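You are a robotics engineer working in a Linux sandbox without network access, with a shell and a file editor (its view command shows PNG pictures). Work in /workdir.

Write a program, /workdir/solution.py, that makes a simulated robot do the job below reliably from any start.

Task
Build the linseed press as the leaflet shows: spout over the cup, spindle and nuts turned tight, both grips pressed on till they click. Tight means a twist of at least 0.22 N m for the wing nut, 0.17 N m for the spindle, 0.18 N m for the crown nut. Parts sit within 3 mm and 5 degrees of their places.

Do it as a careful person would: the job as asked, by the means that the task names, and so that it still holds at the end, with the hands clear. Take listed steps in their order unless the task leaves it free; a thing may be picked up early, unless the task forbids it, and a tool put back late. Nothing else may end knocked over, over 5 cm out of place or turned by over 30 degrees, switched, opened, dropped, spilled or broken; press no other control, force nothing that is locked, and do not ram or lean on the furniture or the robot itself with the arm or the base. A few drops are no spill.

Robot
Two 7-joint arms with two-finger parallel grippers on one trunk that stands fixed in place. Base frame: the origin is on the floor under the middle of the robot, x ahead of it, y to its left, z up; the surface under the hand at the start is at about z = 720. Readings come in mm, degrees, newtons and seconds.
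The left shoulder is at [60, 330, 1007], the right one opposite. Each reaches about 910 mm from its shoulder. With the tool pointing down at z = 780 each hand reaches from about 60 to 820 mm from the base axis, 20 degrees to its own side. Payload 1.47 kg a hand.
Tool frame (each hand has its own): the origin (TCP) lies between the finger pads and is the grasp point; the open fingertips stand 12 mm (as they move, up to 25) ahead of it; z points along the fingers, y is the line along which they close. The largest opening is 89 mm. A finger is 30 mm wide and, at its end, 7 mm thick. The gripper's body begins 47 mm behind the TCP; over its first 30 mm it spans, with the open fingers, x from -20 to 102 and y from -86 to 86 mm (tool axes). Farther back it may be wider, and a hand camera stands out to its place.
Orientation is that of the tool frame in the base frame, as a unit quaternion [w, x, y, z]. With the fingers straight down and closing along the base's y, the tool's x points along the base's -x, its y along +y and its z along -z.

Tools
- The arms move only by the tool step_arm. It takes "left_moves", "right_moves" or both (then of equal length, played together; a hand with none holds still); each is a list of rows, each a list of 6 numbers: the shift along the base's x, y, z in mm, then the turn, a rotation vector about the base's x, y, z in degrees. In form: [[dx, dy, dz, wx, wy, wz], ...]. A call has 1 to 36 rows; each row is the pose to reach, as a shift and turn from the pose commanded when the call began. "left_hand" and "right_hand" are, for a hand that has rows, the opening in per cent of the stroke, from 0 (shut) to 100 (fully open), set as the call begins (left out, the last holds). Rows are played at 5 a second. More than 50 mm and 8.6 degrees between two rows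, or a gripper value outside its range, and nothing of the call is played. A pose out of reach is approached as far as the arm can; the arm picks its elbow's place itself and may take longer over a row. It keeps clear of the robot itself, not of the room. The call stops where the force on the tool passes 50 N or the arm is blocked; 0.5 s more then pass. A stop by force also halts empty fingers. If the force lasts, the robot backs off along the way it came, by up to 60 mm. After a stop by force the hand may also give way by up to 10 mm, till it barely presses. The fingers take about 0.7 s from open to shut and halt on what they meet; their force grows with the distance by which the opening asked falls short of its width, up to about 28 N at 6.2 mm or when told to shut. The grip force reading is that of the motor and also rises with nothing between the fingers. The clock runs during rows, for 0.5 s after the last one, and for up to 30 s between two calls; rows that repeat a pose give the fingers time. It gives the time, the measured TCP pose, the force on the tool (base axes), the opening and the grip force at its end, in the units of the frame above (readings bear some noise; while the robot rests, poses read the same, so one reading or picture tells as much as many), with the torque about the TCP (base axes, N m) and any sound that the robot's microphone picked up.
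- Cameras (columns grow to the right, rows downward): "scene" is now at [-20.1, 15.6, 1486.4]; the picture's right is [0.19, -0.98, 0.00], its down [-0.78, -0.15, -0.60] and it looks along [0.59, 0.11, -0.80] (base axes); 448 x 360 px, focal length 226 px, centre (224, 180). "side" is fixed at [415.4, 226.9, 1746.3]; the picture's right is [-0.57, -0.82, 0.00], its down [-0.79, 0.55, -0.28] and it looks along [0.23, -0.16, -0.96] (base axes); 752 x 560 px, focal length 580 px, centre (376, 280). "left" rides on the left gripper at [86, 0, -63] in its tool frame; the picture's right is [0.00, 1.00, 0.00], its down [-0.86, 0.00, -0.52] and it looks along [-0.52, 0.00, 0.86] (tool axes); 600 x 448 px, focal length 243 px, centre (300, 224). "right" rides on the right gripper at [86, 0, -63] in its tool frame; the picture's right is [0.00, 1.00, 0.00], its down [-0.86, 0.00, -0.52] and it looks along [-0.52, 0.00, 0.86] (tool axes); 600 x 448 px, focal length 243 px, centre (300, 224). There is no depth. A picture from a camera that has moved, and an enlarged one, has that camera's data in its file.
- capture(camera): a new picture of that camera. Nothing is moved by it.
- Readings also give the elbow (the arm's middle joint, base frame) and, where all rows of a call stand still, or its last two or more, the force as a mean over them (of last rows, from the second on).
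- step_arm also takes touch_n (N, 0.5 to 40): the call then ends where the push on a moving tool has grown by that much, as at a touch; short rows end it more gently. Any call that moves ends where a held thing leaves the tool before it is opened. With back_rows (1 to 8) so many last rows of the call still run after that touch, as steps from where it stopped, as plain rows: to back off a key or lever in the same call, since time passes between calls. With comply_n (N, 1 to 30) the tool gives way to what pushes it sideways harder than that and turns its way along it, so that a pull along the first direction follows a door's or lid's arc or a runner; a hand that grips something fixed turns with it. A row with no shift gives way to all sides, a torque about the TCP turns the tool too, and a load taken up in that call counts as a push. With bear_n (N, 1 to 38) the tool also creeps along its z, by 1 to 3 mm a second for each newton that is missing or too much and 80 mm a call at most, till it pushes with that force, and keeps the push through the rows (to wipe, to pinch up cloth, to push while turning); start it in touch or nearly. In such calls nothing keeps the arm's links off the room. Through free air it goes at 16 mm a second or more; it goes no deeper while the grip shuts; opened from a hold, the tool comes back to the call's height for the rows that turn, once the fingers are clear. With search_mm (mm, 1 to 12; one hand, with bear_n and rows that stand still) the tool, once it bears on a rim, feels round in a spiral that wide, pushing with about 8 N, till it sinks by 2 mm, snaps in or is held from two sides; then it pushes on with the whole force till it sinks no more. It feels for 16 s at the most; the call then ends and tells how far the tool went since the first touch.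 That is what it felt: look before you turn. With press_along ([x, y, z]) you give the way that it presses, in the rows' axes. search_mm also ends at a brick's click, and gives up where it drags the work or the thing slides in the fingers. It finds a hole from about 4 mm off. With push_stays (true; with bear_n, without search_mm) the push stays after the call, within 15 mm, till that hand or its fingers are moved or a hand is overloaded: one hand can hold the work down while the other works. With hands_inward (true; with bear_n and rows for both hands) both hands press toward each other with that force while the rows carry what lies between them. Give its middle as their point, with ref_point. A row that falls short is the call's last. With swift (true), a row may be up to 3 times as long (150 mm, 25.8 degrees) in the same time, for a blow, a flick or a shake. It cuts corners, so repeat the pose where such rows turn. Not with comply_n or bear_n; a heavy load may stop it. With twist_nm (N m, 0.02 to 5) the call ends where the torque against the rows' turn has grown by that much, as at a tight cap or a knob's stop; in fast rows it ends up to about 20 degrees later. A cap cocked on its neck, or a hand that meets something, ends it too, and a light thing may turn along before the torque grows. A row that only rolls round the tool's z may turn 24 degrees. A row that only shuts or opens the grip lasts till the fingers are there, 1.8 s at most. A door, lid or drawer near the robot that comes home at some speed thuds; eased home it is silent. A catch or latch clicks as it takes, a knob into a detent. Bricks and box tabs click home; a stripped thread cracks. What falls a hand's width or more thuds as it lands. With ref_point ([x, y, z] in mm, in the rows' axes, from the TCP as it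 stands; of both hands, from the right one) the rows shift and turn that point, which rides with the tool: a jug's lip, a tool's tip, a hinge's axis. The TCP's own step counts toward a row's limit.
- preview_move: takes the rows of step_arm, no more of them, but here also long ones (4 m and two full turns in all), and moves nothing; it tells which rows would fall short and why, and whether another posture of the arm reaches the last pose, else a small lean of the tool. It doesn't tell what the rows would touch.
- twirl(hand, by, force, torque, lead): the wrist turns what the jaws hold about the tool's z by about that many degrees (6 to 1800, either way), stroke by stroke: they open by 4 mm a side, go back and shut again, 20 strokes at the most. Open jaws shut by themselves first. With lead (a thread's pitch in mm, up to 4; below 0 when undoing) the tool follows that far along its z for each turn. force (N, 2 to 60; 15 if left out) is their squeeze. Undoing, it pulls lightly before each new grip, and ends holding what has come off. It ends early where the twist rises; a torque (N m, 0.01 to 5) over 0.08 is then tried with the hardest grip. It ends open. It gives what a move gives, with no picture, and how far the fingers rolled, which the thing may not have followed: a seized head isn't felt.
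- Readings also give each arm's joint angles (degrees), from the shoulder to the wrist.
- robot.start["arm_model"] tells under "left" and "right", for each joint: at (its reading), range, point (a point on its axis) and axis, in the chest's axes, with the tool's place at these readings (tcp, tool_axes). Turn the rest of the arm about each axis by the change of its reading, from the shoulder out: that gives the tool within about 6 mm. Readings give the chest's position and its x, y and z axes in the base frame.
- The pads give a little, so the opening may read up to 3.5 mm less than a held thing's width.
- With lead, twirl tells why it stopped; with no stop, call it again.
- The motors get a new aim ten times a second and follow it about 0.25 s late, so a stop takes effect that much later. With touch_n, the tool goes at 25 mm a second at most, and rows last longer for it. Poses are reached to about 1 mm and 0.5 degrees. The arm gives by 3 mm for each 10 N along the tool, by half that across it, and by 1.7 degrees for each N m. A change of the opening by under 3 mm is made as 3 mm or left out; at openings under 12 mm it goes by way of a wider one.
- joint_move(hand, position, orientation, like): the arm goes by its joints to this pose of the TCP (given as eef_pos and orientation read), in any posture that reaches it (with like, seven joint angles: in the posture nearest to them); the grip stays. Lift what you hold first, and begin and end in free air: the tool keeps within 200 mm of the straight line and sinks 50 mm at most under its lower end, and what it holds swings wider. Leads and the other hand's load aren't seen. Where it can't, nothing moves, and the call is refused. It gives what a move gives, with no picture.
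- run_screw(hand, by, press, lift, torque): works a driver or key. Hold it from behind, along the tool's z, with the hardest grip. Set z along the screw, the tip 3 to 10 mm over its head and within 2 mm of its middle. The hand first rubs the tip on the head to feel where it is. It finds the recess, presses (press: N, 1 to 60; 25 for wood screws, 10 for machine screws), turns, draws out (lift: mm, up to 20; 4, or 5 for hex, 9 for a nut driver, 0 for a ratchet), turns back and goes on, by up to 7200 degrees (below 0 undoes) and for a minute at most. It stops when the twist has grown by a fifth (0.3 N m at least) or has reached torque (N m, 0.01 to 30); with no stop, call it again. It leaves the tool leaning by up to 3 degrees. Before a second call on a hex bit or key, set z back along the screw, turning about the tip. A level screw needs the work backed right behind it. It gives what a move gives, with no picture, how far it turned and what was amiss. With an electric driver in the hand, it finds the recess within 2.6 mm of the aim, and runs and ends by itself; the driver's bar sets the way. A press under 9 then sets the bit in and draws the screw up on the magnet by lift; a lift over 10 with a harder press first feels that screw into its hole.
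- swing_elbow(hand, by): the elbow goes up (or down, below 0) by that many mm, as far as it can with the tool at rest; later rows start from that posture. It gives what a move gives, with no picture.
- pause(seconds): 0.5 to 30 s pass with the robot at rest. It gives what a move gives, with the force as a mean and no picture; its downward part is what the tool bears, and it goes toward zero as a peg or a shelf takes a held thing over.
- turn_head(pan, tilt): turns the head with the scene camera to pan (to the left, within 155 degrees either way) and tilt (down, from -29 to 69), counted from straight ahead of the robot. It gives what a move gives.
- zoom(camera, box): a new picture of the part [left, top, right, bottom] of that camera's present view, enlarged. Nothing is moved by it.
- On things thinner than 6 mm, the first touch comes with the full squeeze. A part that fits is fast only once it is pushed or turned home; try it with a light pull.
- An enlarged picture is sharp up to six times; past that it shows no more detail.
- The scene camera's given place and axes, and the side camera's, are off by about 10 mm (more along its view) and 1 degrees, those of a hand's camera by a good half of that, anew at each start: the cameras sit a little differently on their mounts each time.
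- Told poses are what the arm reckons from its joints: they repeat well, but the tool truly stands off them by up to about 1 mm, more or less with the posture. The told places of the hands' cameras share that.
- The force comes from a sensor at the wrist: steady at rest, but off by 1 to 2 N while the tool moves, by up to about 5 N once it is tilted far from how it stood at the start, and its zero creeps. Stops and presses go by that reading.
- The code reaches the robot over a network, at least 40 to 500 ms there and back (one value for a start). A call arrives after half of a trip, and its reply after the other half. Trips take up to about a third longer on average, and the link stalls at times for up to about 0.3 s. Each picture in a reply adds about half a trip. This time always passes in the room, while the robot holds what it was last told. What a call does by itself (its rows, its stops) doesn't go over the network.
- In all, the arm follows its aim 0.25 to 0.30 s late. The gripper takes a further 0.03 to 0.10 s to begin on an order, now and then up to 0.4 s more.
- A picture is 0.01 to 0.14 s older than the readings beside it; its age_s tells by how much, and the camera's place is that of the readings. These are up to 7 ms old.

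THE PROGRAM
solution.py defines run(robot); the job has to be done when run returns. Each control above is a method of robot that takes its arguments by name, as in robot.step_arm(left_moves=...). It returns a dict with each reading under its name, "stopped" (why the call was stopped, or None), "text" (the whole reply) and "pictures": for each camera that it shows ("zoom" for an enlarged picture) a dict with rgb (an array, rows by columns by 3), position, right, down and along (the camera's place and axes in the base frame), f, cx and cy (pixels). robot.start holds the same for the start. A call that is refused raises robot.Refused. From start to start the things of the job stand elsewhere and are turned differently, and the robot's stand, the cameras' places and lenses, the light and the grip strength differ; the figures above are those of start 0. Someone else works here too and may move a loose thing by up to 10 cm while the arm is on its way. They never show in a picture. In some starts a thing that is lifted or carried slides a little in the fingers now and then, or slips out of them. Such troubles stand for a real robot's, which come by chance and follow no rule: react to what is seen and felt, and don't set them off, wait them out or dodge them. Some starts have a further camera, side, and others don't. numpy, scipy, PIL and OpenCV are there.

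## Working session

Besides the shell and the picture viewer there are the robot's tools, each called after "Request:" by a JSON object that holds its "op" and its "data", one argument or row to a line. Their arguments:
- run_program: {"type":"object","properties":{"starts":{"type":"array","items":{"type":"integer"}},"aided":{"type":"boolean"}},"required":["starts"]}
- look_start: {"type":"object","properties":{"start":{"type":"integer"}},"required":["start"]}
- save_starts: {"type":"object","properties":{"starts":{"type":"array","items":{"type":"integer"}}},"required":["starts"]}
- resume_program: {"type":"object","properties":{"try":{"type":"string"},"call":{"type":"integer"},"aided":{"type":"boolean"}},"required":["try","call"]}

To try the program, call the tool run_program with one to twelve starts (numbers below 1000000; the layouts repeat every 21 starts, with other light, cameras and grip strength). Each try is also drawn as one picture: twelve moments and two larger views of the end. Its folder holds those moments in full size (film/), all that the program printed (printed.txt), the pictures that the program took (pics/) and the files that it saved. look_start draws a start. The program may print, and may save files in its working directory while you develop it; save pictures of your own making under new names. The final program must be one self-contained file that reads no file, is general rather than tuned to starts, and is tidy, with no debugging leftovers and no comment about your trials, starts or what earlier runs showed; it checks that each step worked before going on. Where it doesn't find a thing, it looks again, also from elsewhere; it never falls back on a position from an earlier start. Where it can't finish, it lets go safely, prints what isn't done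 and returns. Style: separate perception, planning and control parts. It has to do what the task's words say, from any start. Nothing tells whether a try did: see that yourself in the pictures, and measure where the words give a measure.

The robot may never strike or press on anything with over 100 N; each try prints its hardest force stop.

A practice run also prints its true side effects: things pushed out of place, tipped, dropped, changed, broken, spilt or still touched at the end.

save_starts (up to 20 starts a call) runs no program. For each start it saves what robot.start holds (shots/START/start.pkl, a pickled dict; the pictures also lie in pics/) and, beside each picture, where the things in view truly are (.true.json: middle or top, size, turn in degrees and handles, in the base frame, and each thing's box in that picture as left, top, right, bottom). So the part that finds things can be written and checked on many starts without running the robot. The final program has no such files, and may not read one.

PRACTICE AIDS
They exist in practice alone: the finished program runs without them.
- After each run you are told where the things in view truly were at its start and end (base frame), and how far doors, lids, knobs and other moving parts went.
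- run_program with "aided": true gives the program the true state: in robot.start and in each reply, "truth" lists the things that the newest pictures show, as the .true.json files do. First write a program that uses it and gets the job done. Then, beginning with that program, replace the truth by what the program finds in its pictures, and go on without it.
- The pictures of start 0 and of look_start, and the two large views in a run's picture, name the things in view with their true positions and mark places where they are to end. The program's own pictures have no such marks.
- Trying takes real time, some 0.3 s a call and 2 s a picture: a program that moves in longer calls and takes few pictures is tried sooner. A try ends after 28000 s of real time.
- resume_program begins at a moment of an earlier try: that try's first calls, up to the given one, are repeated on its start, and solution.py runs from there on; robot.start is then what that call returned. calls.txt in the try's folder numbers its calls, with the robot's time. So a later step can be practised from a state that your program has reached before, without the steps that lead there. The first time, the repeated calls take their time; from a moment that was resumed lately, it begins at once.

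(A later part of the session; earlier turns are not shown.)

```bash
cd /workdir && cat src/k_hands.py src/i_scene.py
```

```text
# =============================================================================
# Control: looking, taking, carrying and setting down
# =============================================================================

SURVEY_SHIFTS = ((0, 0), (-50, 70), (-25, -45))


def station(x, y, z=TABLE + 450):
    """The tool pose from which the camera at that point looks down on the table, clear of the fingers."""
    axes = turn(z=180) @ DOWN @ turn(y=18)
    return frame(np.array([x, y, z]) - apply(axes, CAMERA_MOUNT[:3, 3]), axes)


def way_out(tool):
    """The steepest way up that keeps to the plane of the pads."""
    return unit(Z - tool[2, 1] * tool[:3, 1])


class Load:
    """A part between the fingers of an arm, and the plan for it."""

    def __init__(self, arm, thing, plan, in_hand):
        self.arm, self.thing, self.in_hand = arm, thing, in_hand
        self.grasp, self.target, self.opening = plan.grasp, plan.target, plan.release_opening
        self.tries = 0

    @property
    def pose(self):
        return self.arm.pose @ self.in_hand

    @property
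    def blocker(self):
        return self.thing.kind.shape, self.pose

    def tool_for(self, pose, period):
        """The tool pose that gives the part this pose, with as little turning as the period allows."""
        now = self.arm.aim @ self.in_hand
        if period:
            pose = min(alike(period, pose), key=lambda other: distance(other, now)[1])
        else:
            pose = frame(pose[:3, 3], rotation(swing(now[:3, 2], pose[:3, 2])) @ now[:3, :3])
        return pose @ inverse(self.in_hand)

    def aim_at(self, site, terrain):
        """Plans anew for the part as it is held now. Tells whether it can go to the site so."""
        self.grasp = Grasp(inverse(self.in_hand), self.grasp.width)
        (cost,), (self.target,), (self.opening,) = site.rate(self.arm.chain, [self.grasp], terrain, np.array([99.0]))
        return np.isfinite(cost)


class Hands:
    """Both arms at work on the scene. One of them works at a time."""

    def __init__(self, robot):
        self.link = Link(robot)
        self.arms = {side: Arm(self.link, side) for side in ("left", "right")}
        self.chains = {side: arm.chain for side, arm in self.arms.items()}
        self.arm = self.arms["left"]
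        self.scene = Scene()
        self.load = None
        self.surveys = 0

    def watch(self, stopped):
        """Raises where a move has lost its load, or should have been free and was stopped."""
        load = self.load
        if load and (load.arm.width < load.grasp.width - 6 or "left the tool" in self.link.readings["text"]):
            load.thing.pose, self.load = load.pose, None
            self.scene.lose(load.thing)
            raise Slip(f"the {load.thing.kind.name} slipped out of the fingers")
        if stopped:
            raise Trouble(stopped)

    def router(self, arm, opening=None):
        load = apply(self.load.in_hand, self.load.thing.kind.shape.surface[::5]) if self.load else np.zeros((0, 3))
        return Router(arm.chain, self.scene.terrain(), arm.width if self.load or not opening else opening, load)

    def come_over(self, arm, goal):
        """Goes to where the way on to the goal is straight."""
        router = self.router(arm)
        ends = router.route(arm.aim, goal)
        if ends:
            (first, _), (last, angles) = ends
            if distance(arm.aim, first)[0] > 3:
                self.watch(arm.move(first))
            return self.watch(arm.swing(last, angles))
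        first, last = router.top_of(arm.aim), router.top_of(goal)
        postures = router.detour(first, last)
        if postures is None:
            raise Trouble("there is no free way")
        self.watch(arm.move(first))
        for pose, angles in zip([*arm.chain.forward(postures)[0][:-1], last], postures):
            self.watch(arm.swing(pose, angles))

    def travel(self, arm, goal, openings=()):
        """Goes to a pose, with the first of the openings that the fingers have ample room for there, or the last."""
        terrain = self.scene.terrain()
        suited = [opening for opening in openings
                  if opening == openings[-1] or hand_clear(goal[None], (opening,), terrain, 1)[0]]
        if suited and suited[0] < arm.width - 3:
            self.watch(arm.move(self.router(arm).top_of(arm.aim)))
            arm.open_to(suited[0])
        with arm.trying(goal):
            self.come_over(arm, goal)
            self.watch(arm.move(goal, 25, settle=2))
        if suited and suited[0] > arm.width + 3:
            arm.open_to(suited[0])

    def park(self, arm):
        rest = station(400, 480 * np.sign(arm.chain.shoulder[1]))
        if distance(arm.aim, rest)[0] > 30:
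            self.come_over(arm, rest)

    def use(self, side):
        """The arm of that side, with the other one out of its way."""
        for arm in self.arms.values():
            if arm.side != side:
                self.park(arm)
        self.arm = self.arms[side]
        return self.arm

    def back_off(self):
        """Gets the working hand clear after a trouble: with its load if that comes along, else open."""
        arm, load = self.arm, self.load
        if load:
            points = apply(load.pose, load.thing.kind.shape.surface[::10])
            stopped = arm.rise(max(HOVER - self.scene.terrain().room(points, 1.5).min(), 0), 5, touch_n=15)
            self.watch(None)
            if not stopped or norm(arm.force) < 8:
                return
            load.thing.pose, self.load = load.pose, None
            self.scene.lose(load.thing)
        arm.open_to(min(arm.width + 14, STROKE))
        arm.rise(35, 10)

    def survey(self, **terms):
        """Looks the whole table over, each time from a little elsewhere, and takes stock. Gives sharp views."""
        sharp, whole, (ahead, aside) = [], [], SURVEY_SHIFTS[self.surveys % len(SURVEY_SHIFTS)]
        self.surveys += 1
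        for arm in self.arms.values():
            if self.scene.base:
                self.park(arm)
                arm.open_to(STROKE)
            else:
                arm.rise(max(TABLE + 360 - arm.pose[2, 3], 0))
        for x in (750, 440):
            for arm in self.arms.values():
                self.watch(arm.swing_to(station(x + ahead, (240 + aside) * np.sign(arm.chain.shoulder[1]))))
                if not self.scene.base and x == 750 and arm.eye.calibrate() < 0.55 and self.surveys < 3:
                    raise Trouble("the fingers are not clearly seen")
                sharp.append(arm.eye.wide())
                whole.append(arm.eye.whole())
        self.scene.take_stock(sharp, **terms)
        self.scene.unknown = np.minimum(self.scene.unknown, unknown_heights(whole, self.scene.things))
        return sharp

    def glance(self, spot, except_for):
        """Looks over the table round a spot, if a camera gets there, and takes stock. Gives sharp views."""
        views = []
        with contextlib.suppress(OutOfSight):
            views.append(self.look_from(np.append(spot[:2], TABLE), (380, 440)).wide())
            self.scene.take_stock(views, except_for)
        return views

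    def look_from(self, spot, ranges, other_than=None, subject=None):
        """Brings a camera to where it sees a spot freely, from another side than a view did. Gives that eye."""
        poses, ways = viewpoints(spot, ranges)
        cameras = poses[:, :3, 3] + poses[:, :3, :3] @ CAMERA_MOUNT[:3, 3]
        costs = 0.04 * arccos(-ways[:, 2]) + 0.008 * np.linalg.norm(cameras - spot, axis=1)
        if other_than:
            costs += 0.3 * np.maximum(40 - arccos(ways @ unit(spot - other_than.eye)), 0)
        options = []
        for arm in [self.load.arm] if self.load else self.arms.values():
            lengths = np.linalg.norm(poses[:, :3, 3] - arm.aim[:3, 3], axis=1)
            totals = costs + self.router(arm, STROKE).rate(poses) + 0.003 * lengths
            options += [(totals[k], k, arm.side) for k in np.argsort(totals)[:40] if np.isfinite(totals[k])]
        if not options:
            raise OutOfSight("no camera gets a view of that spot")
        patch = spot + [(0, 0, 8), (12, 0, 8), (-12, 0, 8), (0, 12, 8), (0, -12, 8)]
        near = [(shape, inverse(pose)) for shape, pose in self.scene.blockers(subject)
                if norm((pose[:3, 3] - spot)[:2]) < 200]

        def cost(option):
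            hidden = [shape.hides(apply(back, patch), apply(back, cameras[option[1]])) for shape, back in near]
            return option[0] + 6 * np.any([np.zeros(len(patch)), *hidden], axis=0).mean()

        _, k, side = min(options, key=cost)
        arm = self.use(side)
        self.travel(arm, poses[k], () if self.load else (STROKE,))
        return arm.eye

    def two_views(self, spot, radius, subject=None):
        """Close views of all within the radius of a spot, from two sides."""
        views = []
        for _ in range(2):
            eye = self.look_from(spot, (170 + radius, 250 + radius), views[0] if views else None, subject)
            views.append(eye.close_up(spot[None], radius, self.scene.blockers(subject)))
        return views

    def examine(self, kind, spot, guesses=(), subject=None):
        """The part of that kind that lies in whatever way on the surface at a spot, or None."""
        try:
            views = self.two_views(spot + 8 * Z, kind.shape.radius + 25, subject)
        except OutOfSight:
            return None
        fit = identify(views, kind, spot, guesses)
        return fit and Thing(kind, fit.pose, fit.score, studied=True)

    def search(self, lost):
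        """Seeks a part: round where it was, then all over the table. Gives it, unless taking stock has found it."""
        scene, kind, doubtful = self.scene, lost.kind, []
        count, earlier = scene.missing().get(kind, 0), len(lost.dead_ends)
        for look in (functools.partial(self.glance, lost.middle), self.survey):
            views = look(except_for=kind)
            if scene.missing().get(kind, 0) < max(count, 1):
                return None
            fresh = [spot for spot in scene.hints(views, lost)
                     if all(norm(spot - other) > 15 for other in lost.dead_ends[earlier:])]
            for spot in fresh[:3]:
                lost.dead_ends.append(spot)
                thing = self.examine(kind, spot)
                if thing and thing.convincing:
                    return thing
                if thing and not scene.is_cluttered(thing.middle):
                    doubtful.append(thing)
        if not doubtful:
            raise Trouble(f"the {kind.name} is nowhere to be seen")
        return max(doubtful, key=lambda thing: thing.score)

    def seek(self, lost):
        """Looks for a lost part where it last rested, if it left the hand near there, and then elsewhere."""
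        points = apply(lost.rested, lost.kind.shape.surface)
        spot = np.append(apply(lost.rested, lost.kind.shape.middle)[:2], points[:, 2].min())
        if norm((lost.middle - spot)[:2]) < 40:
            thing = self.examine(lost.kind, spot, [lost.rested])
            if thing and thing.convincing:
                return thing
        return self.search(lost)

    def find_press(self):
        """Seeks the base round where it was."""
        scene, base = self.scene, self.scene.base
        eye = self.look_from(base.pose[:3, 3] + 20 * Z, (420, 480), subject=base)
        held = [self.load.blocker] if self.load else []
        poses = [turned_about(base.pose, base.middle, angle * Z) for angle in range(-48, 49, 4)]
        fit = locate(eye.whole(held), BASE.shape, poses, 130, (4, 4, 0.7, 0, 0, 3), keep=6)
        elsewhere = fit.evidence > 10 and max(distance(fit.pose, base.pose)) > 7
        if elsewhere:
            scene.move_base(fit.pose)
        if not scene.look_at_press(eye, held, trust=1 if elsewhere else 0.5):
            raise Trouble("the base is nowhere to be seen")

    def plan(self, thing, target):
        terrain = self.scene.terrain(thing)
        return plan_transfer(thing.kind, picking_site(thing, terrain), target, terrain, self.chains)

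    def staging_plan(self, thing, without=(), righting=False):
        """A way to lay a part where it is easier to take, were some other things not there."""
        terrain = self.scene.terrain(thing, *without)
        site = staging_site(thing, terrain, righting)
        return plan_transfer(thing.kind, picking_site(thing, terrain), site, terrain, self.chains)

    def grip(self, arm, goal, plan, kind):
        """Comes down over a part, in the plane of the pads, and shuts the fingers on it."""
        self.watch(arm.move(moved(goal, 40 * way_out(goal)), 15, opening=plan.pick_opening))
        if arm.move(goal, 5, settle=1, touch_n=5) and arm.pose[2, 3] > goal[2, 3] + 1.5:
            raise Trouble(f"the fingers met something beside the {kind.name}")
        held = arm.pinch(plan.grasp.width) if kind.soft else arm.shut_on(plan.grasp.width)
        if not held:
            raise Trouble(f"the {kind.name} is not properly between the fingers")

    def take(self, thing, plan):
        """Looks at the thing from over it, grips it as planned and lifts it."""
        scene, grasp, before = self.scene, plan.grasp, thing.pose
        arm, rise = self.use(plan.side), picking_site(thing, scene.terrain(thing)).rise
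        self.travel(arm, shift(z=rise) @ plan.source @ grasp.pose, (STROKE, plan.pick_opening))
        if not scene.look_at(arm.eye, thing):
            scene.lose(thing)
            raise Trouble(f"the {thing.kind.name} is not where it was")
        if max(distance(before, thing.pose)) > 9:
            raise Trouble(f"the {thing.kind.name} has moved")
        source = thing.pose @ inverse(before) @ plan.source
        scene.lose(thing)
        with arm.trying(source @ grasp.pose):
            self.grip(arm, source @ grasp.pose, plan, thing.kind)
        scene.lost.remove(thing)
        thing.score = 1.0
        in_hand = inverse(arm.pose) @ source
        self.load = Load(arm, thing, plan, moved(in_hand, (inverse(grasp.pose) - in_hand)[1, 3] * Y))
        self.watch(arm.rise(rise, 10))

    def carry_over(self, pose):
        """Carries the load, low over the table as far as may be, to where it can come straight down to a pose."""
        arm, goal = self.arm, pose @ inverse(self.load.in_hand)
        foot = self.router(arm).foot(arm.aim, goal)
        if foot is not None:
            with arm.trying(foot):
                self.come_over(arm, foot)
        with arm.trying(goal):
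            self.come_over(arm, goal)

    def look_in_hand(self, least=0.46):
        """Follows the load as it slides in the fingers, where the fit has at least that score."""
        load, arm = self.load, self.arm
        view = arm.eye.close_up(apply(load.pose, load.thing.kind.shape.surface[::20]), 8, self.scene.blockers())
        fit = sight_in_hand(view, load.thing.kind, arm.pose, load.in_hand)
        if fit.score > least and (fit.sure or fit.points > 250):
            load.in_hand = inverse(arm.pose) @ fit.pose

    def let_go(self, rise):
        load, self.load = self.load, None
        self.arm.open_to(load.opening)
        self.arm.move(moved(self.arm.aim, rise * way_out(self.arm.aim)), 15, settle=1)

    def set_down(self):
        """Sets the load on the table as planned."""
        load, arm = self.load, self.arm
        thing, pose = load.thing, load.target
        self.travel(arm, shift(z=25) @ pose @ inverse(load.in_hand))
        self.look_in_hand()
        goal = load.tool_for(pose, thing.kind.period)
        self.watch(arm.move(shift(z=10) @ goal, 10))
        arm.move(shift(z=-3) @ goal, 1.5, touch_n=3)
        self.watch(None)
        self.let_go(45)
        thing.rest_at(thing.kind.settled(pose))
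        thing.studied, thing.shifts = False, thing.shifts + 1
        self.scene.add(thing)

    def put_aside(self):
        """Frees the hand of its load: onto a bare spot, or else back to where it lay."""
        load, terrain = self.load, self.scene.terrain()
        if not load.aim_at(staging_site(load.thing, terrain), terrain):
            load.target, load.opening = load.thing.rested, load.grasp.opening(RELEASE_GAPS[-1])
        self.set_down()

    def move_aside(self, thing, righting=False):
        """Lays a part where it is easier to take. Tells whether there is a way to."""
        plan = self.staging_plan(thing, righting=righting)
        if plan:
            self.take(thing, plan)
            self.set_down()
        return bool(plan)

    def haul(self, thing, plan):
        """Draws a thing over the table as planned. Where it ends has to be seen anew."""
        scene, arm, middle = self.scene, self.use(plan.side), thing.middle
        rise = max(40, thing.points[:, 2].max() - plan.pose[2, 3] + 35)
        self.travel(arm, shift(z=rise) @ plan.pose, (plan.opening,))
        if thing is not scene.base and not scene.look_at(arm.eye, thing):
            return
        goal = moved(plan.pose, (thing.middle - middle) * (1, 1, 0))
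        arm.move(shift(z=8) @ goal, 5, touch_n=5)
        arm.move(goal, 1.5, settle=1, touch_n=5)
        if arm.pose[2, 3] < goal[2, 3] + 4 and not plan.opening:
            arm.move(moved(arm.aim, plan.way), 5, settle=1, touch_n=12)
        elif arm.pose[2, 3] < goal[2, 3] + 4:
            if arm.shut_slowly():
                arm.move(moved(arm.aim, plan.way + Z), 5, settle=1)
            arm.open_to(min(arm.width + 14, plan.opening))
        thing.rest_at(moved(thing.pose, (arm.pose - goal)[:3, 3] * (1, 1, 0)))
        arm.chain.shunned.append(goal)
        arm.rise(rise, 10)

    def draw_near(self, thing):
        """Drags or rakes a part that no hand can lift as it lies. Tells whether there is a way to."""
        plan = drag(thing, self.scene.terrain, self.chains)
        if not (plan and plan.way.any()):
            plan = rake(thing, self.scene.terrain, self.chains) or plan
        if plan:
            self.haul(thing, plan)
            self.scene.lose(thing)
            found = self.seek(thing)
            self.scene.lost.remove(thing)
            if found:
                self.scene.add(found)
        return bool(plan)


# =============================================================================
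# Perception: what is known of the table, kept up to date
# =============================================================================

BENCH_LOW, BENCH_HIGH = np.array([210.0, -620.0]), np.array([1020.0, 620.0])


class Scene:
    """The base with the parts built onto it, the things that lie about, and the unknown rest.

    lost lists the parts that have to be sought.
    """

    def __init__(self):
        self.base = None
        self.built = []
        self.loose = []
        self.lost = []
        self.unknown = np.full(np.round((MAP_HIGH - MAP_LOW) / COARSE).astype(int), TABLE + TALLEST, np.float32)

    @property
    def things(self):
        return [self.base] * bool(self.base) + self.built + self.loose

    def terrain(self, *without):
        """The heights of all things; a lost part counts both where it last was and where it last rested."""
        ghosts = [apply(pose, thing.kind.shape.surface) for thing in self.lost for pose in (thing.pose, thing.rested)]
        return Terrain(self.unknown, ghosts + [thing.points for thing in self.things if thing not in without])

    def blockers(self, *without):
        return [(thing.kind.shape, thing.pose) for thing in self.things if thing not in without]

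    def missing(self):
        """How many things of each kind are not accounted for."""
        counts = {kind: kind.count - sum(thing.kind is kind for thing in self.things) for kind in KINDS}
        return {kind: count for kind, count in counts.items() if count > 0}

    def add(self, thing):
        """Notes a loose thing, in the place of the unknown lump that it may have been."""
        self.loose.append(thing)
        points = thing.points
        ground = np.zeros(self.unknown.shape, np.uint8)
        ground[Terrain.cells(points, COARSE)] = 1
        self.unknown[(cv2.dilate(ground, np.ones((7, 7))) > 0) & (self.unknown < points[:, 2].max() + 40)] = TABLE

    def lose(self, thing):
        for things in (self.loose, self.built):
            if thing in things:
                things.remove(thing)
        self.lost.append(thing)

    def move_base(self, pose):
        before = self.base.pose
        self.base.rest_at(pose)
        for thing in self.built:
            thing.rest_at(self.base.pose @ inverse(before) @ thing.pose)

    def is_cluttered(self, spot):
        return self.unknown[Terrain.cells(spot, COARSE)] > TABLE

    def score_in(self, views, thing):
        """How well the best of the views bears a thing out, or None if none of them has it in sight."""
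        scores = []
        for view in views:
            if view.shows(apply(thing.pose, thing.kind.shape.corners)).all():
                piece = view.around(thing.points[::20], 25)
                piece.blockers = view.blockers[:1] + self.blockers(thing)
                if piece.hidden(thing.points[::40]).mean() < 0.4:
                    scores.append(refine([piece], thing.kind.shape, thing.pose, (2, 2, 1, 0, 0, 0)).score)
        return max(scores, default=None)

    def candidates(self, view, kinds, tumbled=False):
        """What could be parts of these kinds, apart from the known things.

        Glare falsifies colours, so once the kit has been looked over, a very good match in form alone counts too.
        """
        view.blockers[1:] = self.blockers()
        labels = colours(view)
        things = sight(view, labels, kinds, BENCH_LOW, BENCH_HIGH, tumbled)
        bare = np.isin(labels, [COLOURS.index(name) for name in BARE])
        for kind in kinds if self.base else ():
            tinted = np.where(bare, labels, COLOURS.index(kind.colour)).astype(np.uint8)
            things += [thing for thing in sight(view, tinted, [kind], BENCH_LOW, BENCH_HIGH)
                       if thing.score > 0.75 and not any(
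                           other.kind is kind and norm(other.middle - thing.middle) < 5 for other in things)]
        return things

    def take_stock(self, views, except_for=None, least=0.4):
        """Forgets the things that are gone from their places, and adds the missing ones that the views show."""
        self.loose = [thing for thing in self.loose if (self.score_in(views, thing) or 1) > 0.42]
        wanted = {kind: count for kind, count in self.missing().items() if kind is not except_for}
        candidates = [thing for view in views for thing in self.candidates(view, list(wanted))]
        for thing in choose(candidates, wanted, self.things, least):
            if thing.kind is BASE:
                self.base = thing
            else:
                self.add(thing)
            if thing.kind is RACK:
                pillars = [Thing(PILLAR, thing.pose @ shift(x, 0, RACK_TOP)) for x in (-RACK_PEG_X, RACK_PEG_X)]
                pillars.sort(key=lambda pillar: -(self.score_in(views, pillar) or 0))
                self.loose += pillars[:self.missing().get(PILLAR, 0)]

    def hints(self, views, lost):
        """The spots at which the views show something like a lost part, likeliest first."""
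        found, kind = [], lost.kind
        for view in views:
            found += [(8 * (0.65 - thing.score), np.append(thing.middle[:2], TABLE))
                      for thing in self.candidates(view, [kind], tumbled=True) if thing.score > 0.4]
            found += [(cost, spot) for cost, spot in strays(view, kind, self.things)
                      if np.all(np.clip(spot[:2], BENCH_LOW, BENCH_HIGH) == spot[:2])]

        def doubt(entry):
            cost, spot = entry
            cost += 1.5 * sum(norm(spot - other) < 20 for other in lost.dead_ends)
            if lost.convincing:
                return cost + 2 * self.is_cluttered(spot) + norm((spot - lost.middle)[:2]) / 250
            return cost + norm((spot - self.base.middle)[:2]) / 250

        spots = []
        for _, spot in sorted(found, key=doubt):
            if all(norm(spot - other) > 20 for other in spots):
                spots.append(spot)
        return spots

    def look_at(self, eye, thing):
        """A close look for a loose thing about where it was. Tells whether it is there."""
        kind, tipped = thing.kind, 10 < lean(thing.pose) < 170
        view = eye.close_up(thing.points[::20], 16, self.blockers(thing))
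        turns = (0, -10, 10) if kind.period or tipped else (0,)
        fit = follow(view, kind.shape, thing.pose, 12, on_table_slack(kind, thing.pose), turns)
        if kind is PAN and fit.sure:
            fit = with_spout([view], fit)
        if tipped or kind is PILLAR:
            fit = refine([view], kind.shape, fit.pose, (2, 2, 1.5, 4, 4, 4 * bool(kind.period)), fit.pose)
        there = fit.score * colour_share(view, kind, fit.pose) ** 0.5 > (0.42 if thing.studied or kind.soft else 0.56)
        if there:
            thing.rest_at(fit.pose)
        return there

    def look_at_press(self, eye, blockers, trust=0.3):
        """Follows the base if it is well in sight. False if it is not about where it was.

        Of a small difference, only the trusted share is taken over.
        """
        points = self.base.points[::200]
        if eye.share_in_view(points) < 0.6:
            return True
        view = eye.close_up(points, 15, self.blockers(self.base) + blockers)
        fit = refine([view], BASE.shape, self.base.pose, (3, 3, 0.7, 0, 0, 1.5))
        if fit.score < 0.6:
            fit = follow(view, BASE.shape, self.base.pose, 20, (3, 3, 0.7, 0, 0, 2), range(-9, 10, 3))
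        length, angle = distance(fit.pose, self.base.pose)
        if fit.points > 250 and fit.score > 0.62:
            self.move_base(between(self.base.pose, fit.pose, 1 if length > 4.5 or angle > 2.5 else trust))
        return fit.points <= 250 or fit.sure
```

```bash
cd /workdir && cp -r src dev/src_052 && ./mk final && awk 'length>120' solution.py | wc -l && grep -nE "open\(|pickle|truth|import " solution.py && cp solution.py dev/solution_052.py
```

```text
0
7:import collections
8:import contextlib
9:import copy
10:import functools
11:import itertools
12:import re
14:import cv2
15:import numpy as np
16:from scipy.spatial.transform import Rotation
```

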